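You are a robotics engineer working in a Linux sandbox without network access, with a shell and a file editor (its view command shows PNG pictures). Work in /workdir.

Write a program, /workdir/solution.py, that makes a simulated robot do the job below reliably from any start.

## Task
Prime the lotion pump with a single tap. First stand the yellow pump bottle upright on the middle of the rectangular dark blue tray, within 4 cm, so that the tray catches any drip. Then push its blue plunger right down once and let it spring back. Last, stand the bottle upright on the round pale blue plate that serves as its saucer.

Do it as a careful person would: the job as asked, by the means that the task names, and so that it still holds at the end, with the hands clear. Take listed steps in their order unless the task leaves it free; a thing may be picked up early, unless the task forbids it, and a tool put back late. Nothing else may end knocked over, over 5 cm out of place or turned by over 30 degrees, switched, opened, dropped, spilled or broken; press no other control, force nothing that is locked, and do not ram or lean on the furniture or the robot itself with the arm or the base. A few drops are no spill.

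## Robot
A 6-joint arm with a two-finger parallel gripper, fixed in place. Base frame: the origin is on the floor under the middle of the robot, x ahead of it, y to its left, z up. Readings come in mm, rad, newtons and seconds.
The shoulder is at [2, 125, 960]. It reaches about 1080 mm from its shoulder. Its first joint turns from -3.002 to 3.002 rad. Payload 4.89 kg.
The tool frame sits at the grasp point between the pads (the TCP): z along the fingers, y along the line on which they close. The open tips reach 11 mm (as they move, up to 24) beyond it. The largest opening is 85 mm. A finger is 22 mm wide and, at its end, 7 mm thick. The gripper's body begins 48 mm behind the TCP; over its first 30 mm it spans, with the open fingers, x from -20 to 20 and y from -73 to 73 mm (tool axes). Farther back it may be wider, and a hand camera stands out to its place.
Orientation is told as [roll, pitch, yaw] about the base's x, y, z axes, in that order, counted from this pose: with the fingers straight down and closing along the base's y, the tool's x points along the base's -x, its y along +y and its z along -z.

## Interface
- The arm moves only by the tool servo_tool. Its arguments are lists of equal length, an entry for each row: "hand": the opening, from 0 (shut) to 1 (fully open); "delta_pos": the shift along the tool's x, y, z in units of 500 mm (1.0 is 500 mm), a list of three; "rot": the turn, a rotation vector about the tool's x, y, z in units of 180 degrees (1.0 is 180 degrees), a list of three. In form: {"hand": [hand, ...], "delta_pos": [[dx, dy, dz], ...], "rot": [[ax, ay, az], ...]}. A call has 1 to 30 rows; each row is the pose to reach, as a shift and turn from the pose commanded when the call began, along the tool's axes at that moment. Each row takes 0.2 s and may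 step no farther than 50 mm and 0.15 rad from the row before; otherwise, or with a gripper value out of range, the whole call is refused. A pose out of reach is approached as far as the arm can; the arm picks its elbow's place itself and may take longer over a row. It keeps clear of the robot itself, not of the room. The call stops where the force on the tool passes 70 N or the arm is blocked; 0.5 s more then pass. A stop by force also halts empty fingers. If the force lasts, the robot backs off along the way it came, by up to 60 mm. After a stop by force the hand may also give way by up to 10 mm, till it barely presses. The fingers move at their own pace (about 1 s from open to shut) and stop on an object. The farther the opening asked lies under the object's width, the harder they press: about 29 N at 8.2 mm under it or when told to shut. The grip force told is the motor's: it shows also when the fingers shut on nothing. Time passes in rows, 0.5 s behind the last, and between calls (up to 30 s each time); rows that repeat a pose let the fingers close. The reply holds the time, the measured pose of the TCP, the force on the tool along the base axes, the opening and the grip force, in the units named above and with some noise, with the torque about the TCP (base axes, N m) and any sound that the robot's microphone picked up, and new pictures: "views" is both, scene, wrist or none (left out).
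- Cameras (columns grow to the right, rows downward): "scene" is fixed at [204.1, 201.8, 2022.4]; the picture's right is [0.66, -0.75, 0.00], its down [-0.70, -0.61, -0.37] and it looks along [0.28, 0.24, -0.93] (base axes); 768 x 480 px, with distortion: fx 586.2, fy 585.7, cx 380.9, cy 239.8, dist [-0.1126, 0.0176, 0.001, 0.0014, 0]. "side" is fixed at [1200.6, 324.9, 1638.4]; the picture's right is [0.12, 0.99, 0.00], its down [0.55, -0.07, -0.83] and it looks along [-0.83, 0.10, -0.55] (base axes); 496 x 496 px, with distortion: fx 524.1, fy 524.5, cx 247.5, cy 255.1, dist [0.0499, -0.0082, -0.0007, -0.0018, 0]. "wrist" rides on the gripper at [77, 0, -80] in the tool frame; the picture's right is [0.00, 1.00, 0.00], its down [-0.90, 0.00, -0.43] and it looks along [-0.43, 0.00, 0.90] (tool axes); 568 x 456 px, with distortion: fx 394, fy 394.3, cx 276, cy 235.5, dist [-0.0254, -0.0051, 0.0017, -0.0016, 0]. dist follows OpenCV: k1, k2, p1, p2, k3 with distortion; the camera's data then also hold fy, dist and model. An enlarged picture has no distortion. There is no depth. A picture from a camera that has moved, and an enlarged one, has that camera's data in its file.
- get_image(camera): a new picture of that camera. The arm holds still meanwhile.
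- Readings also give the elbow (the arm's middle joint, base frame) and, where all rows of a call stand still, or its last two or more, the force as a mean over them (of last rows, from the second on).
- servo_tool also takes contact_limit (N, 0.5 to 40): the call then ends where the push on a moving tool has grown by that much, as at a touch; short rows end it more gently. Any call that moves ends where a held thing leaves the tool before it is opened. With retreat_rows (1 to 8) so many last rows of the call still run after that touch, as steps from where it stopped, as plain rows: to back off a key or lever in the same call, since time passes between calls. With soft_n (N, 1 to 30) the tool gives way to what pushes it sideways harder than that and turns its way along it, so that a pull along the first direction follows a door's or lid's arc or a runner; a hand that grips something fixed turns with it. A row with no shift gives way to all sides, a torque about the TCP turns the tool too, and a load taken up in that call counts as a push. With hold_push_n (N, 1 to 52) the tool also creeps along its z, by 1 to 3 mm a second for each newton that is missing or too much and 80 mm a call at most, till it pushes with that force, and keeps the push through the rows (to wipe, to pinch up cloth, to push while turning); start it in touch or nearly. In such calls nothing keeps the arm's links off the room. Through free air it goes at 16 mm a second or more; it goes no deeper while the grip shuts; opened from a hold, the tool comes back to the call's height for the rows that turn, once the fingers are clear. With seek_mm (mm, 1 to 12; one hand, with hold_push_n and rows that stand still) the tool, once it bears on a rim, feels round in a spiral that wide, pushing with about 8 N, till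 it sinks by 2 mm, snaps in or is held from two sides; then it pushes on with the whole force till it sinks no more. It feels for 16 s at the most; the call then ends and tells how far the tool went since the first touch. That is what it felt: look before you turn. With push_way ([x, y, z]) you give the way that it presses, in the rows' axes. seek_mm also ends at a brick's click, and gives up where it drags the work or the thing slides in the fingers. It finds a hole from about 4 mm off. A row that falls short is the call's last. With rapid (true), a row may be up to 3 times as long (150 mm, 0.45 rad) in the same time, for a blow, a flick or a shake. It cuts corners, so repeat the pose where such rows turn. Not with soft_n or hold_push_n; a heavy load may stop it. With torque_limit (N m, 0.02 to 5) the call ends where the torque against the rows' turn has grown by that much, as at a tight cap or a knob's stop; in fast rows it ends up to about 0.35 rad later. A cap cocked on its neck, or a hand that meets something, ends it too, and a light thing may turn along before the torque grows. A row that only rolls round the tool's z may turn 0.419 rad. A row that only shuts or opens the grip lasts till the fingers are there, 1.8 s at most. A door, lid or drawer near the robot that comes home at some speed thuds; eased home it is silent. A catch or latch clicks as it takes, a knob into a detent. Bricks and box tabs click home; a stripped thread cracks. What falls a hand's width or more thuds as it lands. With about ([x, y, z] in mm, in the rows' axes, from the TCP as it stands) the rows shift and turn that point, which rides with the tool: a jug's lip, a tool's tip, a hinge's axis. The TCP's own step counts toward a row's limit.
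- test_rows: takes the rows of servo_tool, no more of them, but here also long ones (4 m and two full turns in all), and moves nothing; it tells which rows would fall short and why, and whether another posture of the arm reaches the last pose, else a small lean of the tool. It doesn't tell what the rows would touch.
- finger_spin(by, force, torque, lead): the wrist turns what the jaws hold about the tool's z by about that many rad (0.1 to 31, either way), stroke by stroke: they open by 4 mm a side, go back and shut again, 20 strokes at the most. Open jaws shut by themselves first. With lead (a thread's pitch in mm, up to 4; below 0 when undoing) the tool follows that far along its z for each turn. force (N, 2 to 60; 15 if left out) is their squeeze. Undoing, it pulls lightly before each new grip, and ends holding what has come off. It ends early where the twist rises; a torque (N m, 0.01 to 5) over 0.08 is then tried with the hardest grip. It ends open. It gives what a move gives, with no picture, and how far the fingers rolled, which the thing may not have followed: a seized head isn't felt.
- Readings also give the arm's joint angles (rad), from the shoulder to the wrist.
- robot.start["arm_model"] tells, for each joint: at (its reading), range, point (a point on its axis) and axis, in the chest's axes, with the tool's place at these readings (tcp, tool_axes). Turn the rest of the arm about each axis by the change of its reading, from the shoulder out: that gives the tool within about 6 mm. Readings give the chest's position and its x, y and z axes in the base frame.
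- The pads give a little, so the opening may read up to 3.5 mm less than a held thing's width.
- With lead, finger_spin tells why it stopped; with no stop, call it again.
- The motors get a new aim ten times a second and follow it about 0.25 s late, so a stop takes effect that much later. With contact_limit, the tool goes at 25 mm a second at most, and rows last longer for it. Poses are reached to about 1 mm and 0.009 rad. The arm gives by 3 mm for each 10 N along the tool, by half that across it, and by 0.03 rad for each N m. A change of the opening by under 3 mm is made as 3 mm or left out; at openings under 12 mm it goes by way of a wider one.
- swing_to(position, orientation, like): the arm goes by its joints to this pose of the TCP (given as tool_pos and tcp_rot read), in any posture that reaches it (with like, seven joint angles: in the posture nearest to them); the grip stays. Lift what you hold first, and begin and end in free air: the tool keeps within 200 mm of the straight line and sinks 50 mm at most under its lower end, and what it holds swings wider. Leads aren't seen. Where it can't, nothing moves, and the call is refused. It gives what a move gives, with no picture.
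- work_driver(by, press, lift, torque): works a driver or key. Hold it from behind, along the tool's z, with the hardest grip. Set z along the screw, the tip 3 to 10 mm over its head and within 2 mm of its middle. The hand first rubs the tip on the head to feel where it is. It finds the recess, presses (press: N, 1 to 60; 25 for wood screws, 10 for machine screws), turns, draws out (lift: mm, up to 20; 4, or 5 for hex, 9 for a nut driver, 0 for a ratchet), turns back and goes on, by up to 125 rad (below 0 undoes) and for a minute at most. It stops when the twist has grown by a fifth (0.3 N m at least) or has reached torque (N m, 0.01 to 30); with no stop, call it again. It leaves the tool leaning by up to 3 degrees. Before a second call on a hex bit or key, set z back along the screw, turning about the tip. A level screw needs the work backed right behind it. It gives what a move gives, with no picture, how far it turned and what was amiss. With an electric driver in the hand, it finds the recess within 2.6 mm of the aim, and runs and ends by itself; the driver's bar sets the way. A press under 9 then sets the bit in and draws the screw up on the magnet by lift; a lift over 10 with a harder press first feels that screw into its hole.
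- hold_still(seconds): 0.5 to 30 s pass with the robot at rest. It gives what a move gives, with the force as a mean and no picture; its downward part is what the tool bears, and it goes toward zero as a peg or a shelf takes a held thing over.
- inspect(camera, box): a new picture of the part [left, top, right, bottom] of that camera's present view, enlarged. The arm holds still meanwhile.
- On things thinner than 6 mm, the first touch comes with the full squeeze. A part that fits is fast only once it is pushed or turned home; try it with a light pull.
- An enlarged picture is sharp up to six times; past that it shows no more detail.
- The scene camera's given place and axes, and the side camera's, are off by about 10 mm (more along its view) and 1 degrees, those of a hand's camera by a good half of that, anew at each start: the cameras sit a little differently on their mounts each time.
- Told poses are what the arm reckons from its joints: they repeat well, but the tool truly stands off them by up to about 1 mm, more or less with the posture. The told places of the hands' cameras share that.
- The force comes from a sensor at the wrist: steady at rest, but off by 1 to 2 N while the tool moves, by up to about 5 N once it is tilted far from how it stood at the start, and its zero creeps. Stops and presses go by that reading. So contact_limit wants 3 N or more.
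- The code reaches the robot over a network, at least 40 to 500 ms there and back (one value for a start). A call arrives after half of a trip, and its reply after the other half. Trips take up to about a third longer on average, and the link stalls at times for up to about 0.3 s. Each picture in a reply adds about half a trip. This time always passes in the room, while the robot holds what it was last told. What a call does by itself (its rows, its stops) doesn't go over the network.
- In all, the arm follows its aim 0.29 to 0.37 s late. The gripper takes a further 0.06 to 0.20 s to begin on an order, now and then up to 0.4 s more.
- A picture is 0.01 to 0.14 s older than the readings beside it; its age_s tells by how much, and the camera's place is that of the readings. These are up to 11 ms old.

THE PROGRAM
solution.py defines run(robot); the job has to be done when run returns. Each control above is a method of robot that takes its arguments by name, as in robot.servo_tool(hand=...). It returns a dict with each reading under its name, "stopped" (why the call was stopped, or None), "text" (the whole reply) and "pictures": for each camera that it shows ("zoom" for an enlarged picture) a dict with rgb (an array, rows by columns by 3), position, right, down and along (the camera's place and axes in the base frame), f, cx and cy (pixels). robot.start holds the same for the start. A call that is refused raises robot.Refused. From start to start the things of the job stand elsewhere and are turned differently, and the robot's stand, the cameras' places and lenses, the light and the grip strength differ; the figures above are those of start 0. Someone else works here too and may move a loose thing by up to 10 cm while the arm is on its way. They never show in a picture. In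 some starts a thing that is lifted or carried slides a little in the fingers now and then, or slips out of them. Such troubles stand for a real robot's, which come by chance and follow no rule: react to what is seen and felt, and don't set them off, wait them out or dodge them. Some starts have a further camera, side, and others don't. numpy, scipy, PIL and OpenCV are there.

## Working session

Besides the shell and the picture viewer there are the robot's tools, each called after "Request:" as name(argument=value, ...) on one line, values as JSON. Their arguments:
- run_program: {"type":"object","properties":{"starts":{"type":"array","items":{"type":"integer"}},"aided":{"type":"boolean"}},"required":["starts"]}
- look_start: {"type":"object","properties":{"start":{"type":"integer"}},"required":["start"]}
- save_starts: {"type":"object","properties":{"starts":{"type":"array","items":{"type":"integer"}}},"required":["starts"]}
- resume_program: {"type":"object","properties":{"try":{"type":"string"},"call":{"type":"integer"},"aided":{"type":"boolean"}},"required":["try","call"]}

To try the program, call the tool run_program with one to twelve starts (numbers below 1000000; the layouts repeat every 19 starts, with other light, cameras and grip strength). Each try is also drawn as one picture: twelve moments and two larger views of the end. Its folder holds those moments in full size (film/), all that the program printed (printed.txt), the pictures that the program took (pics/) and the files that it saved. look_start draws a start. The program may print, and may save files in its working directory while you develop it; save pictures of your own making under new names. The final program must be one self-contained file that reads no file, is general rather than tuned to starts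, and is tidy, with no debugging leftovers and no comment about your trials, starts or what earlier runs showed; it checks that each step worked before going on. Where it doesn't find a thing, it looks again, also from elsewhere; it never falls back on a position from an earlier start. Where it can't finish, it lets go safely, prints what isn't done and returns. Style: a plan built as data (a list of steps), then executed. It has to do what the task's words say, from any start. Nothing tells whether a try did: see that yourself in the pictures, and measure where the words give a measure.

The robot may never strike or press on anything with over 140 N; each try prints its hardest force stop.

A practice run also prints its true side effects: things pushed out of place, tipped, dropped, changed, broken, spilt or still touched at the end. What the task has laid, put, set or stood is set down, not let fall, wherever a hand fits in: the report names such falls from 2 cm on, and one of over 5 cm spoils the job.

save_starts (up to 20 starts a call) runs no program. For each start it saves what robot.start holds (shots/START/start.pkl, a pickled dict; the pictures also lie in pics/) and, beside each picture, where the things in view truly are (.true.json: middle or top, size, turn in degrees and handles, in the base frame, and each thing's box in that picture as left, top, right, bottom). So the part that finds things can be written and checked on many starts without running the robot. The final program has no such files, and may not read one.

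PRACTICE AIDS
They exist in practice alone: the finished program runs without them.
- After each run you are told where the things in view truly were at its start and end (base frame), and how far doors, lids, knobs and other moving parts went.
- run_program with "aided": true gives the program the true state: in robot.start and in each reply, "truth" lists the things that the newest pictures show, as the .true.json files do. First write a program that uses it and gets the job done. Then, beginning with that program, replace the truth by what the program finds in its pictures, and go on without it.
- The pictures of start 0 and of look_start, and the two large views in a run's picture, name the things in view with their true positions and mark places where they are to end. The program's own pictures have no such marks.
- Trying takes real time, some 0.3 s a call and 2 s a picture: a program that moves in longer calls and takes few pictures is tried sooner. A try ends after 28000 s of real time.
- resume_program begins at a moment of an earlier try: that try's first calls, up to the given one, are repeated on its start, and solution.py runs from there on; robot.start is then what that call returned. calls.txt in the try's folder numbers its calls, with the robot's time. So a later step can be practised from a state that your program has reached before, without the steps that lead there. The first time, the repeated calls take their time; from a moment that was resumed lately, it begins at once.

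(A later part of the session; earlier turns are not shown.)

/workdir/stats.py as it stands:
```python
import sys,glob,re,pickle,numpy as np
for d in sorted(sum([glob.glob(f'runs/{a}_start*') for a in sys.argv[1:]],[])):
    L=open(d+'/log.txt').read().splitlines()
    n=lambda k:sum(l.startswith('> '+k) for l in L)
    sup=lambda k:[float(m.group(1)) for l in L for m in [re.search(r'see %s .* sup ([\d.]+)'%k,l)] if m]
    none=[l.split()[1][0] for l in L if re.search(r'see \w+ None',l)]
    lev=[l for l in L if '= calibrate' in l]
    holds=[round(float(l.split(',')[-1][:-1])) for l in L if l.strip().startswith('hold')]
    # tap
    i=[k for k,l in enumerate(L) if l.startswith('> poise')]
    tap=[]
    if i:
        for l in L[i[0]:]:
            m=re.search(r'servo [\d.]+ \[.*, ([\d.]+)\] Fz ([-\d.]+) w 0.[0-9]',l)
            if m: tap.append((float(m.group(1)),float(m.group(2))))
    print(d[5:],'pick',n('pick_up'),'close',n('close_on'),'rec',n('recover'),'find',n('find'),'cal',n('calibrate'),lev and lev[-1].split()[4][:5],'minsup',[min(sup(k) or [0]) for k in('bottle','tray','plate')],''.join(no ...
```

Request:
run_program(starts=[1000,1001,1002,1003,1004,1005,1006,1007,1008,1009,1010,1011])

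```text
start 1000: the program ran to its end; ended at 108 s after 71 calls; force stops 0; side effects: none; picture: runs/015_start1000/film.png
truly, at the start (base frame, mm): lotion pump bottle middle [383.0, 423.0, 1021.0], turned 148.0 degrees; plastic tray inside top [632.0, 280.0, 914.0], turned -135.0 degrees; lotion pump bottle pump middle [392.0, 418.0, 1153.0], slid to -0.0 (shut 0.0, open 13.0); side plate middle [318.0, 629.0, 922.0], turned -135.0 degrees
truly, at the end (base frame, mm): lotion pump bottle middle [318.0, 628.0, 1026.0], turned -112.0 degrees; plastic tray inside top [632.0, 280.0, 914.0], turned -135.0 degrees; lotion pump bottle pump middle [322.0, 638.0, 1158.0], slid to -0.0 (shut 0.0, open 13.0); side plate middle [318.0, 629.0, 922.0], turned -135.0 degrees; receipt middle [127.0, 721.0, 911.0], its own corners [[191.0, 763.0, 910.0], [118.0, 797.0, 910.0], [63.0, 679.0, 910.0], [136.0, 645.0, 910.0]], 100% lying open
truly, parts that move: lotion pump bottle pump slides from 0 (shut) to 13 (open) mm: -0 at the start, -0 to 13 on the way, -0 at the end; clothespin jaw turns from 0 (shut) to 12 (open) degrees: -0 at the start, -0 to -0 on the way, -0 at the end; clothespin jaw turns from 0 (shut) to 12 (open) degrees: -0 at the start, -0 to -0 on the way, -0 at the end; clothespin jaw turns from 0 (shut) to 12 (open) degrees: -0 at the start, -0 to -0 on the way, -0 at the end
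Done: the pump is primed and the bottle stands on the plate.

start 1001: the program ran to its end; ended at 98 s after 73 calls; force stops 0; side effects: none; picture: runs/015_start1001/film.png
truly, at the start (base frame, mm): lotion pump bottle middle [451.0, 512.0, 1021.0], turned 87.0 degrees; plastic tray inside top [667.0, 316.0, 914.0], turned -135.0 degrees; lotion pump bottle pump middle [450.0, 502.0, 1153.0], slid to -0.0 (shut 0.0, open 13.0); side plate middle [342.0, 693.0, 922.0], turned 50.0 degrees
truly, at the end (base frame, mm): lotion pump bottle middle [343.0, 692.0, 1026.0], turned 68.0 degrees; plastic tray inside top [667.0, 316.0, 914.0], turned -135.0 degrees; lotion pump bottle pump middle [339.0, 682.0, 1158.0], slid to -0.0 (shut 0.0, open 13.0); side plate middle [342.0, 693.0, 922.0], turned 50.0 degrees; receipt middle [162.0, 757.0, 911.0], its own corners [[226.0, 799.0, 910.0], [154.0, 832.0, 910.0], [99.0, 715.0, 910.0], [171.0, 681.0, 910.0]], 100% lying open; ballpoint pen middle [281.0, 850.0, 914.0], turned -55.0 degrees
truly, parts that move: lotion pump bottle pump slides from 0 (shut) to 13 (open) mm: -0 at the start, -0 to 13 on the way, -0 at the end; clothespin jaw turns from 0 (shut) to 12 (open) degrees: -0 at the start, -0 to -0 on the way, -0 at the end
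Done: the pump is primed and the bottle stands on the plate.

start 1002: the program ran to its end; ended at 105 s after 72 calls; force stops 0; side effects: none; picture: runs/015_start1002/film.png
truly, at the start (base frame, mm): lotion pump bottle middle [416.0, 521.0, 1021.0], turned -176.0 degrees; plastic tray inside top [632.0, 351.0, 914.0], turned -135.0 degrees; lotion pump bottle pump middle [426.0, 522.0, 1153.0], slid to -0.0 (shut 0.0, open 13.0); side plate middle [335.0, 724.0, 922.0], turned -37.0 degrees
truly, at the end (base frame, mm): lotion pump bottle middle [335.0, 723.0, 1026.0], turned -110.0 degrees; plastic tray inside top [632.0, 351.0, 913.0], turned -135.0 degrees; lotion pump bottle pump middle [338.0, 733.0, 1158.0], slid to -0.0 (shut 0.0, open 13.0); side plate middle [335.0, 724.0, 922.0], turned -37.0 degrees; receipt middle [127.0, 792.0, 911.0], its own corners [[191.0, 834.0, 910.0], [118.0, 868.0, 910.0], [63.0, 750.0, 910.0], [136.0, 716.0, 910.0]], 100% lying open; lid middle [636.0, 792.0, 1054.0], turned -127.0 degrees; ballpoint pen middle [246.0, 886.0, 914.0], turned -55.0 degrees
truly, parts that move: lotion pump bottle pump slides from 0 (shut) to 13 (open) mm: -0 at the start, -0 to 13 on the way, -0 at the end; clothespin jaw turns from 0 (shut) to 12 (open) degrees: -0 at the start, -0 to -0 on the way, -0 at the end
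Done: the pump is primed and the bottle stands on the plate.

start 1003: the program ran to its end; ended at 101 s after 73 calls; force stops 0; side effects: none; picture: runs/015_start1003/film.png
truly, at the start (base frame, mm): lotion pump bottle middle [390.0, 489.0, 1021.0], turned -69.0 degrees; plastic tray inside top [632.0, 351.0, 914.0], turned -135.0 degrees; lotion pump bottle pump middle [386.0, 498.0, 1153.0], slid to -0.0 (shut 0.0, open 13.0); side plate middle [324.0, 726.0, 922.0], turned -149.0 degrees
truly, at the end (base frame, mm): lotion pump bottle middle [323.0, 726.0, 1026.0], turned -107.0 degrees; plastic tray inside top [632.0, 351.0, 914.0], turned -135.0 degrees; lotion pump bottle pump middle [326.0, 736.0, 1158.0], slid to -0.0 (shut 0.0, open 13.0); side plate middle [324.0, 726.0, 922.0], turned -149.0 degrees; receipt middle [127.0, 792.0, 911.0], its own corners [[191.0, 834.0, 910.0], [118.0, 868.0, 910.0], [63.0, 750.0, 910.0], [136.0, 716.0, 910.0]], 100% lying open; ballpoint pen middle [246.0, 886.0, 914.0], turned -55.0 degrees; lid middle [636.0, 792.0, 1054.0], turned -127.0 degrees
truly, parts that move: lotion pump bottle pump slides from 0 (shut) to 13 (open) mm: -0 at the start, -0 to 13 on the way, -0 at the end; clothespin jaw turns from 0 (shut) to 12 (open) degrees: -0 at the start, -0 to -0 on the way, -0 at the end
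Done: the pump is primed and the bottle stands on the plate.

start 1004: the program ran to its end; ended at 99 s after 73 calls; force stops 0; side effects: none; picture: runs/015_start1004/film.png
truly, at the start (base frame, mm): lotion pump bottle middle [477.0, 537.0, 1021.0], turned 64.0 degrees; plastic tray inside top [703.0, 351.0, 914.0], turned -135.0 degrees; lotion pump bottle pump middle [472.0, 529.0, 1153.0], slid to -0.0 (shut 0.0, open 13.0); side plate middle [389.0, 700.0, 922.0], turned -135.0 degrees
truly, at the end (base frame, mm): lotion pump bottle middle [389.0, 699.0, 1026.0], turned 65.0 degrees; plastic tray inside top [703.0, 351.0, 914.0], turned -135.0 degrees; lotion pump bottle pump middle [385.0, 690.0, 1158.0], slid to -0.0 (shut 0.0, open 13.0); side plate middle [389.0, 700.0, 922.0], turned -135.0 degrees; receipt middle [198.0, 792.0, 911.0], its own corners [[262.0, 834.0, 910.0], [189.0, 868.0, 910.0], [134.0, 750.0, 910.0], [207.0, 716.0, 910.0]], 100% lying open
truly, parts that move: lotion pump bottle pump slides from 0 (shut) to 13 (open) mm: -0 at the start, -0 to 13 on the way, -0 at the end
Done: the pump is primed and the bottle stands on the plate.

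start 1005: the program ran to its end; ended at 92 s after 73 calls; force stops 0; side effects: none; picture: runs/015_start1005/film.png
truly, at the start (base frame, mm): lotion pump bottle middle [452.0, 499.0, 1021.0], turned 77.0 degrees; plastic tray inside top [703.0, 351.0, 914.0], turned -135.0 degrees; lotion pump bottle pump middle [449.0, 489.0, 1153.0], slid to -0.0 (shut 0.0, open 13.0); side plate middle [389.0, 700.0, 922.0], turned -135.0 degrees
truly, at the end (base frame, mm): lotion pump bottle middle [388.0, 700.0, 1026.0], turned 65.0 degrees; plastic tray inside top [703.0, 351.0, 914.0], turned -135.0 degrees; lotion pump bottle pump middle [384.0, 691.0, 1158.0], slid to -0.0 (shut 0.0, open 13.0); side plate middle [389.0, 700.0, 922.0], turned -135.0 degrees; receipt middle [198.0, 792.0, 911.0], its own corners [[262.0, 834.0, 910.0], [189.0, 868.0, 910.0], [134.0, 750.0, 910.0], [207.0, 716.0, 910.0]], 100% lying open
truly, parts that move: lotion pump bottle pump slides from 0 (shut) to 13 (open) mm: -0 at the start, -0 to 13 on the way, -0 at the end
Done: the pump is primed and the bottle stands on the plate.

start 1006: the program ran to its end; ended at 90 s after 72 calls; force stops 0; side effects: none; picture: runs/015_start1006/film.png
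truly, at the start (base frame, mm): lotion pump bottle middle [515.0, 500.0, 1021.0], turned 146.0 degrees; plastic tray inside top [703.0, 280.0, 914.0], turned -135.0 degrees; lotion pump bottle pump middle [524.0, 495.0, 1153.0], slid to -0.0 (shut 0.0, open 13.0); side plate middle [404.0, 647.0, 922.0], turned -55.0 degrees
truly, at the end (base frame, mm): lotion pump bottle middle [403.0, 648.0, 1026.0], turned -117.0 degrees; plastic tray inside top [703.0, 280.0, 914.0], turned -135.0 degrees; lotion pump bottle pump middle [407.0, 657.0, 1158.0], slid to -0.0 (shut 0.0, open 13.0); side plate middle [404.0, 647.0, 922.0], turned -55.0 degrees; receipt middle [198.0, 721.0, 911.0], its own corners [[262.0, 763.0, 910.0], [189.0, 797.0, 910.0], [134.0, 679.0, 910.0], [207.0, 645.0, 910.0]], 100% lying open; ballpoint pen middle [317.0, 815.0, 914.0], turned -55.0 degrees; lid middle [707.0, 721.0, 1054.0], turned -127.0 degrees
truly, parts that move: lotion pump bottle pump slides from 0 (shut) to 13 (open) mm: -0 at the start, -0 to 13 on the way, -0 at the end
Done: the pump is primed and the bottle stands on the plate.

start 1007: the program ran to its end; ended at 114 s after 75 calls; force stops 0; side effects: none; picture: runs/015_start1007/film.png
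truly, at the start (base frame, mm): lotion pump bottle middle [440.0, 513.0, 1021.0], turned 52.0 degrees; plastic tray inside top [667.0, 316.0, 914.0], turned -135.0 degrees; lotion pump bottle pump middle [434.0, 506.0, 1153.0], slid to -0.0 (shut 0.0, open 13.0); side plate middle [374.0, 685.0, 922.0], turned -135.0 degrees
truly, at the end (base frame, mm): lotion pump bottle middle [374.0, 684.0, 1026.0], turned 70.0 degrees; plastic tray inside top [667.0, 316.0, 913.0], turned -135.0 degrees; lotion pump bottle pump middle [371.0, 675.0, 1158.0], slid to -0.0 (shut 0.0, open 13.0); side plate middle [374.0, 685.0, 922.0], turned -135.0 degrees; receipt middle [162.0, 757.0, 911.0], its own corners [[226.0, 799.0, 910.0], [154.0, 832.0, 910.0], [99.0, 715.0, 910.0], [171.0, 681.0, 910.0]], 100% lying open; lid middle [672.0, 757.0, 1054.0], turned -127.0 degrees; ballpoint pen middle [281.0, 850.0, 914.0], turned -55.0 degrees
truly, parts that move: lotion pump bottle pump slides from 0 (shut) to 13 (open) mm: -0 at the start, -0 to 13 on the way, -0 at the end
Done: the pump is primed and the bottle stands on the plate.

start 1008: the program ran to its end; ended at 113 s after 71 calls; force stops 0; side effects: none; picture: runs/015_start1008/film.png
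truly, at the start (base frame, mm): lotion pump bottle middle [452.0, 467.0, 1021.0], turned -135.0 degrees; plastic tray inside top [632.0, 280.0, 914.0], turned -135.0 degrees; lotion pump bottle pump middle [459.0, 474.0, 1153.0], slid to -0.0 (shut 0.0, open 13.0); side plate middle [351.0, 616.0, 922.0], turned 30.0 degrees
truly, at the end (base frame, mm): lotion pump bottle middle [352.0, 615.0, 1026.0], turned -115.0 degrees; plastic tray inside top [632.0, 280.0, 914.0], turned -135.0 degrees; lotion pump bottle pump middle [356.0, 624.0, 1158.0], slid to -0.0 (shut 0.0, open 13.0); side plate middle [351.0, 616.0, 922.0], turned 30.0 degrees; lid middle [636.0, 721.0, 1054.0], turned -127.0 degrees; receipt middle [127.0, 721.0, 911.0], its own corners [[191.0, 763.0, 910.0], [118.0, 797.0, 910.0], [63.0, 679.0, 910.0], [136.0, 645.0, 910.0]], 100% lying open
truly, parts that move: lotion pump bottle pump slides from 0 (shut) to 13 (open) mm: -0 at the start, -0 to 13 on the way, -0 at the end; clothespin jaw turns from 0 (shut) to 12 (open) degrees: -0 at the start, -0 to -0 on the way, -0 at the end
Done: the pump is primed and the bottle stands on the plate.

start 1009: the program ran to its end; ended at 131 s after 85 calls; force stops 0; side effects: none; picture: runs/015_start1009/film.png
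truly, at the start (base frame, mm): lotion pump bottle middle [505.0, 432.0, 1021.0], turned 40.0 degrees; plastic tray inside top [738.0, 316.0, 914.0], turned -135.0 degrees; lotion pump bottle pump middle [498.0, 426.0, 1153.0], slid to -0.0 (shut 0.0, open 13.0); side plate middle [430.0, 658.0, 922.0], turned 134.0 degrees
truly, at the end (base frame, mm): lotion pump bottle middle [431.0, 657.0, 1026.0], turned 60.0 degrees; plastic tray inside top [739.0, 317.0, 914.0], turned -135.0 degrees; lotion pump bottle pump middle [426.0, 649.0, 1158.0], slid to -0.0 (shut 0.0, open 13.0); side plate middle [430.0, 658.0, 922.0], turned 134.0 degrees; receipt middle [233.0, 757.0, 911.0], its own corners [[297.0, 799.0, 910.0], [224.0, 832.0, 910.0], [169.0, 715.0, 910.0], [242.0, 681.0, 910.0]], 100% lying open
truly, parts that move: lotion pump bottle pump slides from 0 (shut) to 13 (open) mm: -0 at the start, -0 to 13 on the way, -0 at the end
The bottle has slipped.
Done: the pump is primed and the bottle stands on the plate.

start 1010: the program ran to its end; ended at 102 s after 72 calls; force stops 0; side effects: none; picture: runs/015_start1010/film.png
truly, at the start (base frame, mm): lotion pump bottle middle [434.0, 489.0, 1021.0], turned -160.0 degrees; plastic tray inside top [632.0, 351.0, 914.0], turned -135.0 degrees; lotion pump bottle pump middle [443.0, 493.0, 1153.0], slid to -0.0 (shut 0.0, open 13.0); side plate middle [318.0, 700.0, 922.0], turned -135.0 degrees
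truly, at the end (base frame, mm): lotion pump bottle middle [317.0, 700.0, 1026.0], turned -110.0 degrees; plastic tray inside top [632.0, 351.0, 914.0], turned -135.0 degrees; lotion pump bottle pump middle [321.0, 709.0, 1158.0], slid to -0.0 (shut 0.0, open 13.0); side plate middle [318.0, 700.0, 922.0], turned -135.0 degrees; receipt middle [127.0, 792.0, 911.0], its own corners [[191.0, 834.0, 910.0], [118.0, 868.0, 910.0], [63.0, 750.0, 910.0], [136.0, 716.0, 910.0]], 100% lying open
truly, parts that move: lotion pump bottle pump slides from 0 (shut) to 13 (open) mm: -0 at the start, -0 to 13 on the way, -0 at the end
Done: the pump is primed and the bottle stands on the plate.

start 1011: the program ran to its end; ended at 129 s after 75 calls; force stops 0; side effects: none; picture: runs/015_start1011/film.png
truly, at the start (base frame, mm): lotion pump bottle middle [460.0, 443.0, 1021.0], turned -154.0 degrees; plastic tray inside top [667.0, 316.0, 914.0], turned -135.0 degrees; lotion pump bottle pump middle [468.0, 447.0, 1153.0], slid to -0.0 (shut 0.0, open 13.0); side plate middle [394.0, 641.0, 922.0], turned 44.0 degrees
truly, at the end (base frame, mm): lotion pump bottle middle [393.0, 641.0, 1026.0], turned -116.0 degrees; plastic tray inside top [667.0, 316.0, 914.0], turned -135.0 degrees; lotion pump bottle pump middle [397.0, 649.0, 1158.0], slid to -0.0 (shut 0.0, open 13.0); side plate middle [394.0, 641.0, 922.0], turned 44.0 degrees; lid middle [672.0, 757.0, 1054.0], turned -127.0 degrees; ballpoint pen middle [596.0, 424.0, 914.0], turned -16.0 degrees
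truly, parts that move: lotion pump bottle pump slides from 0 (shut) to 13 (open) mm: -0 at the start, -0 to 13 on the way, -0 at the end
The bottle has slipped.
Done: the pump is primed and the bottle stands on the plate.
```

```bash
cd /workdir; python3 stats.py 015
```

```text
015_start1000 pick 2 close 2 rec 0 find 0 cal 1 910.5 minsup [0.81, 0.88, 1.0] pt hold [217, 216, 216, 217, 218, 219] tap 22.1/0 -0.4/19 -0.5/25
015_start1001 pick 2 close 2 rec 0 find 0 cal 1 911.2 minsup [0.87, 0.92, 1.0] pt hold [218, 216, 217, 217, 217, 216] tap 23.1/-0 3.2/25 1.6/30 0.0/33 -0.5/39
015_start1002 pick 2 close 2 rec 0 find 0 cal 1 909.9 minsup [0.87, 0.84, 1.0] pt hold [216, 217, 215, 216, 218, 218] tap 21.7/0 -0.7/20 -0.8/27
015_start1003 pick 2 close 2 rec 0 find 0 cal 1 910.6 minsup [0.84, 0.85, 1.0] pt hold [216, 216, 216, 216, 220, 220] tap 22.1/0 2.5/25 0.2/30 -0.5/34
015_start1004 pick 2 close 2 rec 0 find 0 cal 1 911.9 minsup [0.82, 0.88, 1.0] pt hold [218, 217, 216, 217, 217, 216] tap 23.7/1 -0.3/15 -0.4/21
015_start1005 pick 2 close 2 rec 0 find 0 cal 1 910.0 minsup [0.82, 0.89, 1.0] t hold [217, 217, 217, 217, 217, 218] tap 22.3/0 2.6/26 0.3/32 -0.5/36 -0.5/41
015_start1006 pick 2 close 2 rec 0 find 0 cal 1 910.8 minsup [0.77, 0.76, 1.0] pt hold [217, 216, 215, 217, 217, 217] tap 22.8/0 -1.0/19 -1.0/25
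015_start1007 pick 2 close 2 rec 0 find 0 cal 1 910.1 minsup [0.81, 0.83, 1.0] t hold [217, 217, 217, 216, 218, 218] tap 22.6/1 1.9/27 0.1/31 -0.7/36 -0.7/42
015_start1008 pick 2 close 2 rec 0 find 0 cal 1 910.3 minsup [0.8, 0.96, 1.0] tptt hold [218, 217, 217, 215, 217, 219] tap 22.3/0 1.0/25 -0.6/28 -0.6/34
015_start1009 pick 3 close 3 rec 1 find 0 cal 1 909.7 minsup [0.8, 0.77, 0.98] ptt hold [217, 217, 217, 217, 217, 216] tap 22.6/-0 1.4/25 -0.3/30 -0.3/35
015_start1010 pick 2 close 2 rec 0 find 0 cal 1 910.0 minsup [0.83, 0.89, 1.0] pt hold [216, 217, 216, 218, 218, 217] tap 21.2/-0 2.3/24 -0.2/30 -0.6/34
015_start1011 pick 2 close 2 rec 1 find 0 cal 1 909.7 minsup [0.83, 0.95, 1.0] pt hold [245, 244, 248, 248, 218, 219, 219] tap 21.8/-0 2.5/27 0.0/32 -1.1/36 -1.1/43
```

```bash
cd /workdir && cat build.sh && wc -l src/*.py && cat src/a_vision.py
```

```text
#!/bin/sh
cd /workdir; cat src/a_vision.py src/b_arm.py src/c_job.py > solution.py
for f in "$@"; do cat src/$f.py >> solution.py; done
python3 -m py_compile solution.py
  349 src/a_vision.py
  115 src/b_arm.py
  494 src/c_job.py
   13 src/y_belief.py
   22 src/y_fallback.py
   16 src/y_states.py
   39 src/z_debug.py
 1048 total
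"""Prime a lotion pump: bottle onto the tray, one tap on the plunger, bottle onto the plate.

Things are found by fitting the outlines of simple solid models to the pictures.
Lengths are in mm, angles in rad and forces in N; places are in the base frame.
A thing's pose is [x, y, z of the middle of its foot, tilt about x, tilt about y, yaw].
"""
from collections import namedtuple
from contextlib import suppress

import cv2
import numpy as np
from scipy.ndimage import map_coordinates
from scipy.spatial.transform import Rotation

UP = np.array([0.0, 0.0, 1.0])


def wrap(angle, period=2 * np.pi):
    return (angle + period / 2) % period - period / 2


def turn(axis, angle):
    return Rotation.from_euler(axis, angle).as_matrix()


def axes_of(pose):
    return Rotation.from_rotvec([pose[3], pose[4], 0.0]).as_matrix() @ turn("z", pose[5])


def pose_of(position, axes):
    hinge = np.cross(UP, axes[:, 2])
    tilt = hinge / max(np.linalg.norm(hinge), 1e-9) * np.arccos(np.clip(axes[2, 2], -1, 1))
    level = Rotation.from_rotvec(-tilt).as_matrix() @ axes
    return np.r_[position, tilt[:2], np.arctan2(level[1, 0], level[0, 0])]


def placed(points, pose):
    return np.asarray(points, float) @ axes_of(pose).T + pose[:3]


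def tilt_of(pose):
    return np.hypot(pose[3], pose[4])


def apart(a, b):
    """The level distance between two places."""
    return np.hypot(a[0] - b[0], a[1] - b[1])


# ---------------------------------------------------------------- the things' shapes

def oval(a, b, z, count=40):
    t = np.linspace(0, 2 * np.pi, count, endpoint=False)
    return np.c_[a * np.cos(t), b * np.sin(t), np.full(count, float(z))]


def rounded_box(a, b, radius, z):
    corner = oval(radius, radius, z, 24) @ turn("z", np.pi / 24).T
    return corner + np.sign(corner) * [a - radius, b - radius, 0]


def mirrored(points):
    return np.r_[points, np.multiply(points, [1, -1, 1])]


# A part is convex. Its colour is a mix of red, green and blue that falls off across its outline.
Part = namedtuple("Part", "points colour")
BLUE, YELLOW, PALE, SLATE = (-0.75, -0.75, 1.0), (0.6, 0.6, -1.0), (0.0, 0.0, 0.6), (-1.4, 0.0, 1.4)

HEAD_TOP = 250.0        # heights over the bottle's foot; the nozzle points along its x
COLLAR_MIDDLE = 211.0
COLLAR_WIDTH = 32.6
STROKE = 13.0
SHAPES = {
    "bottle": [
        Part(mirrored([(-9.8, 7.6, 250), (-7.8, 9.6, 250), (6, 9.6, 250), (37, 3.6, 250),
                       (-11, 7.8, 248.8), (-7.8, 10.8, 248.8), (6, 10.8, 248.8), (38, 4.6, 248.8),
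                       (-11, 7.8, 239.5), (-7.8, 10.8, 239.5), (6, 10.8, 239.5), (38, 4.6, 242)]), BLUE),
        Part(np.r_[oval(4.1, 4.1, 219, 12), oval(4.1, 4.1, 240, 12)], BLUE),
        Part(np.r_[oval(16.3, 16.3, 203.7), oval(16.3, 16.3, 217.2), oval(14.3, 14.3, 218.8),
                   oval(8, 8, 222, 12)], BLUE),
        Part(np.r_[oval(46, 29.7, 0), oval(49.8, 32.3, 7), oval(49.8, 32.3, 164), oval(44, 28.5, 176),
                   oval(35, 23.5, 184), oval(15, 12, 193)], YELLOW)],
    "tray": [Part(np.r_[rounded_box(120.5, 91, 12, 19.5), rounded_box(117, 87, 10, 1)], SLATE)],
    "plate": [Part(np.r_[oval(94.4, 94.4, 20.5, 72), oval(94.4, 94.4, 19, 72)], PALE)],
}
SHAPES["head"] = SHAPES["bottle"][:1]
RIM = {"tray": 19.5, "plate": 20.5}
FLOOR = {"tray": 4.0, "plate": 5.0}


# ---------------------------------------------------------------- pictures

class View:
    """A picture with its camera. `mount` corrects the camera's told place: mrad and mm, in its own axes."""

    def __init__(self, picture, mount):
        self.rgb = cv2.GaussianBlur(picture["rgb"].astype(np.float32), (0, 0), 0.7)
        self.origin = np.array(picture["position"], float)
        self.axes = np.array([picture[key] for key in ("right", "down", "along")], float)
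        self.focal = np.array([picture["f"], picture.get("fy", picture["f"])], float)
        self.centre = np.array([picture["cx"], picture["cy"]], float)
        self.lens = np.array(picture.get("dist", np.zeros(5)), float)
        self.mount = mount
        self.hidden = np.zeros(self.rgb.shape[:2], np.uint8)
        self.hidden[:3] = self.hidden[-3:] = self.hidden[:, :3] = self.hidden[:, -3:] = 1

    def project(self, points, mount=None):
        mount = self.mount if mount is None else mount
        axes = Rotation.from_rotvec(mount[:3] / 1000).as_matrix() @ self.axes
        local = (points - self.origin) @ axes.T + mount[3:]
        depth = np.maximum(local[..., 2], 1.0)
        x, y = local[..., 0] / depth, local[..., 1] / depth
        k1, k2, p1, p2, k3 = self.lens
        r2 = np.minimum(x * x + y * y, 1.5)
        gain = 1 + r2 * (k1 + r2 * (k2 + r2 * k3))
        xs, ys = np.clip(x, -1.2, 1.2), np.clip(y, -1.2, 1.2)
        u = x * gain + 2 * p1 * xs * ys + p2 * (r2 + 2 * xs * xs)
        v = y * gain + 2 * p2 * xs * ys + p1 * (r2 + 2 * ys * ys)
        return np.clip(np.stack([u, v], -1) * self.focal + self.centre, -5000, 5000)

    def at_height(self, pixel, z):
        """The place at height z that a pixel shows, or None if its ray doesn't go down to there."""
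        flat = ((np.array(pixel, float) - self.centre) / self.focal).reshape(1, 1, 2)
        ray = np.r_[cv2.undistortPoints(flat, np.eye(3), self.lens).ravel(), 1.0]
        axes = Rotation.from_rotvec(self.mount[:3] / 1000).as_matrix() @ self.axes
        origin, ray = self.origin - self.mount[3:] @ axes, ray @ axes
        if ray[2] > -0.15 or origin[2] <= z:
            return None
        return origin + ray * (z - origin[2]) / ray[2]

    def scale(self, place):
        """Pixels to the mm at a place."""
        return self.focal[0] / max(np.linalg.norm(place - self.origin), 40.0)

    def cover(self, mask, points, margin):
        """Marks the outline of a convex solid in a mask, widened by some pixels."""
        hull = cv2.convexHull(np.round(self.project(points)).astype(np.int32))
        cv2.fillConvexPoly(mask, hull, 1)
        cv2.polylines(mask, [hull], True, 1, 2 * int(margin) + 1)

    def mask_with(self, bottle):
        """What the robot hides, and the bottle too if its pose is given."""
        mask = self.hidden.copy()
        if bottle is not None:
            for part in SHAPES["bottle"]:
                self.cover(mask, placed(part.points, bottle), 4)
        return mask


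def sample(image, pixels, outside):
    columns, rows = np.round(pixels[..., 0]).astype(int), np.round(pixels[..., 1]).astype(int)
    height, width = image.shape
    inside = (columns >= 0) & (columns < width) & (rows >= 0) & (rows < height)
    return np.where(inside, image[rows.clip(0, height - 1), columns.clip(0, width - 1)], outside)


# ---------------------------------------------------------------- fitting outlines

# Points of a model's outline, with the edges that a picture shows next to them.
Edges = namedtuple("Edges", "points pixels normals found offsets share")
Sighting = namedtuple("Sighting", "view name mask")
Fit = namedtuple("Fit", "pose support share")
MOUNT_SLACK = np.array([9.0, 9.0, 9.0, 5.0, 5.0, 5.0])


def find_edges(sighting, pose, reach):
    """Walks round the thing's outline and looks for its edge up to `reach` pixels to either side."""
    view, parts = sighting.view, SHAPES[sighting.name]
    steps = np.arange(-reach - 1.5, reach + 1.51, 0.5)
    columns, total = [], 0
    for part in parts:
        flat = view.project(placed(part.points, pose))
        first = cv2.convexHull(flat.astype(np.float32), returnPoints=False).ravel()
        second = np.roll(first, -1)
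        lengths = np.maximum(np.linalg.norm(flat[second] - flat[first], axis=1), 1e-6)
        along = np.r_[0, np.cumsum(lengths)]
        stations = np.linspace(0, along[-1], int(np.clip(along[-1] / 2, 4, 110)), endpoint=False)
        side = np.searchsorted(along, stations, "right") - 1
        blend = ((stations - along[side]) / lengths[side])[:, None]
        a, b = first[side], second[side]
        pixels = flat[a] * (1 - blend) + flat[b] * blend
        normals = ((flat[b] - flat[a]) / lengths[side, None])[:, ::-1] * [1, -1]
        own = np.zeros_like(sighting.mask)
        for other in parts:
            if other is not part and other.colour == BLUE:
                view.cover(own, placed(other.points, pose), 1)
        bare = sample(own, pixels, 0) == 0
        seen = bare & (sample(sighting.mask, pixels, 1) == 0)
        total += bare.sum()
        points = (part.points[a] * (1 - blend) + part.points[b] * blend)[seen]
        pixels, normals = pixels[seen], normals[seen]
        lines = pixels[:, None] + steps[None, :, None] * normals[:, None]
        shade = view.rgb @ np.float32(part.colour)
        profile = map_coordinates(shade, [lines[..., 1], lines[..., 0]], order=1, mode="nearest")
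        drop, places = profile[:, :-4] - profile[:, 4:], steps[2:-2]
        best = np.argmax((drop * np.exp(-0.5 * (places / reach) ** 2))[:, 1:-1], axis=1) + 1
        before, peak, after = (drop[np.arange(len(best)), best + k] for k in (-1, 0, 1))
        bend = np.minimum(before - 2 * peak + after, -1e-6)
        offsets = places[best] + 0.5 * np.clip(0.5 * (before - after) / bend, -1, 1)
        columns.append((points, pixels + offsets[:, None] * normals, normals, peak > 7, offsets))
    joined = [np.concatenate(column) for column in zip(*columns)]
    return Edges(*joined, len(joined[0]) / max(total, 1))


def scale_at(sighting, pose):
    return sighting.view.scale(placed(SHAPES[sighting.name][0].points.mean(axis=0), pose))


def judge(sighting, pose):
    """How much of the visible outline lies on an edge, and how much of the outline is visible."""
    scale = scale_at(sighting, pose)
    edges = find_edges(sighting, pose, 4.0 + 2.0 * scale)
    if len(edges.points) < 15:
        return Fit(pose, 0.0, 0.0)
    return Fit(pose, np.mean(edges.found & (np.abs(edges.offsets) < 1.2 + 0.7 * scale)), edges.share)


def fit_outlines(sightings, poses, slack, reaches=(9.0, 6.0, 4.0, 2.5, 1.5), calibrate=False):
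    """Shifts the poses, each by about its `slack`, till the outlines lie on the edges within `reaches` (mm).

    To calibrate, the camera's mount is fitted too, in place, and all things stand on one level.
    """
    names, mount = list(poses), sightings[0].view.mount
    values = np.concatenate([mount] + [poses[name] for name in names])
    prior = np.r_[np.zeros(6), values[6:]]
    spread = np.concatenate([MOUNT_SLACK if calibrate else np.zeros(6)] + [slack[name] for name in names])
    free = np.flatnonzero(spread)

    def poses_in(vector):
        return dict(zip(names, vector[6:].reshape(-1, 6)))

    for reach in reaches:
        matches, softness, noise = [], [], []
        for sighting in sightings:
            pose = poses_in(values)[sighting.name]
            scale = scale_at(sighting, pose)
            pixels = max(2.0, reach * scale + 1)
            edges = find_edges(sighting, pose, pixels)
            matches.append((sighting, edges))
            softness += [pixels / 3] * edges.found.sum()
            noise += [2 * np.hypot(0.7, 0.6 * scale)] * edges.found.sum()

        def misfit(vector):
            gaps = []
            for sighting, edges in matches:
                points = placed(edges.points, poses_in(vector)[sighting.name])
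                across = (sighting.view.project(points, vector[:6]) - edges.pixels) * edges.normals
                gaps.append(across.sum(axis=1)[edges.found])
            levels = np.diff(vector[8::6]) * calibrate
            return np.concatenate(gaps + [(vector - prior)[free] / spread[free], levels])

        base = misfit(values)
        slopes = np.array([misfit(values + 1e-3 * row) - base for row in np.diag(spread)[free]]).T / 1e-3
        step, weights, count = np.zeros(len(free)), np.ones(len(base)), len(noise)
        for _ in range(8):
            gaps = (base + slopes @ step)[:count]
            weights[:count] = 1 / (np.array(noise) * np.sqrt(1 + (gaps / np.array(softness)) ** 2))
            step = np.linalg.lstsq(slopes * weights[:, None], -base * weights, rcond=None)[0]
        values[free] += step * spread[free]
        mount[:] = values[:6]
    return poses_in(values)


def refit(sighting, guess, slack, **options):
    """Fits one thing to one picture."""
    return judge(sighting, fit_outlines([sighting], {sighting.name: guess}, {sighting.name: slack},
                                        **options)[sighting.name])


# ---------------------------------------------------------------- first guesses

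def guess_flat(sighting, level, middle, radius):
    """Slides the tray's or the plate's rim over a plan of the counter. Returns a score and a pose."""
    view, name, cell = sighting.view, sighting.name, 4.0
    ticks = np.arange(-radius - 160, radius + 160, cell)
    east, north = np.meshgrid(middle[0] + ticks, middle[1] + ticks)
    pixels = view.project(np.dstack([east, north, np.full_like(east, level + RIM[name])])).astype(np.float32)
    logs = np.log(cv2.GaussianBlur(view.rgb, (0, 0), 1.2 * view.scale(np.r_[middle[:2], level])) + 15)
    shade = logs[..., 2] - logs[..., 0] if name == "tray" else 0.4 * logs[..., 2]
    plan = cv2.remap(shade, pixels, None, cv2.INTER_LINEAR, borderMode=cv2.BORDER_REPLICATE)
    seen = cv2.erode((sample(sighting.mask, pixels, 1) == 0).astype(np.float32), np.ones((3, 3)))
    plan = cv2.GaussianBlur(plan, (0, 0), 1.0)
    slopes = [cv2.Sobel(plan, cv2.CV_32F, dx, 1 - dx) / 8 for dx in (1, 0)]
    slopes = [slope * seen / np.sqrt(slopes[0] ** 2 + slopes[1] ** 2 + 0.03 ** 2) for slope in slopes]
    outside = np.hypot(east - middle[0], north - middle[1]) > radius
    best = (0.0, None)
    for yaw in np.arange(0, np.pi, np.pi / 30) if name == "tray" else [0.0]:
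        stencil = np.zeros((81, 81), np.uint8)
        rim = (SHAPES[name][0].points @ turn("z", yaw).T)[:, :2] / cell + 40
        cv2.fillConvexPoly(stencil, cv2.convexHull(np.round(rim * 16).astype(np.int32)), 255, cv2.LINE_AA, 4)
        kernels = [cv2.Sobel(stencil, cv2.CV_32F, dx, 1 - dx) for dx in (1, 0)]
        weight = np.hypot(*kernels)
        match = sum(cv2.filter2D(slope, -1, kernel, borderType=cv2.BORDER_CONSTANT)
                    for slope, kernel in zip(slopes, kernels))
        visible = cv2.filter2D(seen, -1, weight, borderType=cv2.BORDER_CONSTANT)
        score = np.where(outside, 0, match / (np.maximum(visible, 0) + 0.25 * weight.sum()))
        spot = np.unravel_index(np.argmax(score), score.shape)
        if score[spot] > best[0]:
            best = (score[spot], np.array([east[spot], north[spot], level, 0, 0, yaw]))
    return best


def colour_maps(view):
    """How much each pixel looks like the pump's blue and like the bottle's yellow, from 0 to 1."""
    red, green, blue = view.rgb.transpose(2, 0, 1)
    pump = np.clip(((blue - 0.75 * (red + green)) / (blue + 25) - 0.1) / 0.16, 0, 1)
    cream = np.minimum(red, green)
    tint = np.clip(((cream - blue) / (cream + 25) - 0.08) / 0.12, 0, 1)
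    body = np.maximum(tint * (green > 0.8 * red) * np.clip(cream / 40 - 1, 0, 1), 0.6 * (cream > 240))
    return pump, body


def guess_standing_bottle(view, level, middle, radius):
    """Tries the bottle round each patch of the pump's blue. Returns the likeliest poses."""
    pump, body = colour_maps(view)
    marks = [
        (pump, 1.0, np.r_[mirrored([(-8, 7, 248), (0, 8, 248), (8, 7, 248), (18, 5, 248), (27, 3, 248),
                                    (34, 2, 248)]), oval(13, 13, 212, 8)]),
        (pump, -0.7, mirrored([(44, 3, 246), (34, 12, 246), (22, 15, 246), (-24, 4, 246), (-32, 0, 246)])),
        (body, 1.0, np.r_[oval(44, 28, 168, 16), oval(36, 23, 180, 8)])]
    ticks = np.arange(-27, 28, 3.0)
    shifts = np.array([(x, y, 0.0) for x in ticks for y in ticks])
    _, _, stats, centres = cv2.connectedComponentsWithStats(((pump > 0.7) & (view.hidden == 0)).astype(np.uint8))
    guesses = []
    for area, centre in zip(stats[1:, cv2.CC_STAT_AREA], centres[1:]):
        spot = view.at_height(centre, level + 232)
        if spot is None or apart(spot, middle) > radius or not 120 < area / view.scale(spot) ** 2 < 4000:
            continue
        feet = np.r_[spot[:2], level] + shifts
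        trials = []
        for yaw in np.arange(0, 2 * np.pi, np.pi / 12):
            score = sum(weight * sample(image, view.project(feet[:, None] + points @ turn("z", yaw).T), 0).mean(1)
                        for image, weight, points in marks)
            trials.append((score.max(), np.r_[feet[score.argmax()], 0, 0, yaw]))
        trials.sort(key=lambda trial: -trial[0])
        guesses += [trials[0], next(t for t in trials if abs(wrap(t[1][5] - trials[0][1][5])) > 1.0)]
    guesses.sort(key=lambda guess: -guess[0])
    return [pose for score, pose in guesses[:3] if score > 0.8]


def guess_leaning_bottle(upright):
    """The bottle leaning every way, with its collar where that of the upright one is."""
    collar = placed(COLLAR_MIDDLE * UP, upright)
    for tilt, count in ((0.08, 6), (0.17, 10), (0.27, 14)):
        for hinge in oval(tilt, tilt, 0, count):
            pose = np.r_[0, 0, 0, hinge[:2], upright[5]]
            pose[:3] = collar - placed(COLLAR_MIDDLE * UP, pose)
            yield pose
```

```bash
cd /workdir && cat src/b_arm.py
```

```text
# ---------------------------------------------------------------- the arm

FINGERS_DOWN = np.diag([-1.0, 1.0, -1.0])
ROW_TIME = 0.2


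def tool_axes(yaw, lean):
    """Fingers down, the camera on the side away from `yaw`, the tips leaning out towards it."""
    return turn("z", yaw) @ turn("y", -lean) @ FINGERS_DOWN


def tip_reach(width):
    """How far the fingertips stand out beyond the tool's point at this opening."""
    return np.sqrt(57.0 ** 2 - (width / 2 - 5) ** 2) - 32.0


class Arm:
    """Straight moves to poses in the base frame, the last readings, and pictures with the robot masked."""

    def __init__(self, robot):
        self.robot = robot
        self.reading = robot.start
        self.opening = 1.0
        self.home = self.position, self.axes
        self.mount = np.zeros(6)
        self.model = robot.start["arm_model"]
        self.chest = np.array(robot.start["chest position"], float)
        wrist = robot.start["pictures"]["wrist"]
        self.camera = (np.array(wrist["position"]) - self.position) @ self.axes
        self.gaze = np.array(wrist["along"]) @ self.axes

    @property
    def position(self):
        return np.array(self.reading["tool_pos"], float)

    @property
    def axes(self):
        return Rotation.from_euler("xyz", self.reading["tcp_rot"]).as_matrix() @ FINGERS_DOWN

    @property
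    def width(self):
        return self.reading["gripper_width"]

    @property
    def push(self):
        """The upward force on the tool."""
        return self.reading.get("mean force", self.reading["wrist_force"])[2]

    def bearing(self, place):
        """The direction in which the arm reaches out to a place."""
        offset = place[:2] - self.chest[:2] - self.model["point"][0][:2]
        return np.arctan2(offset[1], offset[0])

    def _step_to(self, position, axes):
        return (position - self.position) @ self.axes, Rotation.from_matrix(self.axes.T @ axes).as_rotvec()

    def _rows(self, steps):
        return {"hand": [float(self.opening)] * len(steps),
                "delta_pos": [(shift / 500).tolist() for shift, _ in steps],
                "rot": [(spin / np.pi).tolist() for _, spin in steps]}

    def can_reach(self, *poses):
        reply = self.robot.test_rows(**self._rows([self._step_to(*pose) for pose in poses]))
        return not str(reply.get("would fall short", "")).startswith("row")

    def move(self, position, axes=None, speed=170.0, spin_rate=0.65, rest=0, **options):
        """Goes straight to a pose and stays for `rest` rows. Returns why it was stopped, or None."""
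        axes = self.axes if axes is None else axes
        while True:
            shift, spin = self._step_to(position, axes)
            seconds = max(np.linalg.norm(shift) / speed, np.linalg.norm(spin) / spin_rate)
            count = max(1, int(np.ceil(seconds / ROW_TIME)))
            shares = [min(row / count, 1.0) for row in range(1, count + rest + 1)][:30]
            self.reading = self.robot.servo_tool(**self._rows([(shift * s, spin * s) for s in shares]), **options)
            if self.reading["stopped"] or count + rest <= 30:
                return self.reading["stopped"]

    def rise(self, height, **options):
        return self.move(self.position + height * UP, **options)

    def set_fingers(self, opening):
        self.opening = opening
        self.move(self.position)

    def joint_places(self):
        """Points along the arm, from its base to the tool."""
        points = np.array(self.model["point"] + [self.model["tcp"]], float)
        axes = np.array(self.model["axis"], float)
        for joint, change in enumerate(np.subtract(self.reading["joint angles"], self.model["at"])):
            swing = Rotation.from_rotvec(axes[joint] * change).as_matrix()
            points[joint + 1:] = (points[joint + 1:] - points[joint]) @ swing.T + points[joint]
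            axes[joint + 1:] = axes[joint + 1:] @ swing.T
        upper_arm = points[3] + axes[3] * ((points[1] - points[3]) @ axes[3])
        wrist = points[6] + axes[6] * ((points[5] - points[6]) @ axes[6])
        return np.array([*points[:2], upper_arm, *points[3:6], wrist, points[7]]) + self.chest

    def view(self, camera):
        picture = self.robot.get_image(camera=camera)["pictures"][camera]
        if camera == "wrist":
            view = View(picture, self.mount)
            inner, tip = self.width / 2, tip_reach(self.width)
            finger = np.array([(x, y, z) for x in (-13, 13) for y, z in
                               ((inner - 1, tip + 1), (inner + 11, tip + 1), (inner - 1, -45), (inner + 36, -45))])
            for side in (1, -1):
                solid = (finger * [1, side, 1]) @ self.axes.T + self.position
                view.cover(view.hidden, solid, 5 if self.mount.any() else 25)
        else:
            view = View(picture, np.zeros(6))
            ball = 85.0 * np.r_[oval(1, 1, 0, 12), oval(0.7, 0.7, 0.7, 8), oval(0.7, 0.7, -0.7, 8), [UP, -UP]]
            places = self.joint_places()
            for a, b in zip(places, places[1:]):
                view.cover(view.hidden, np.r_[a + ball, b + ball], 0)
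        return view
```

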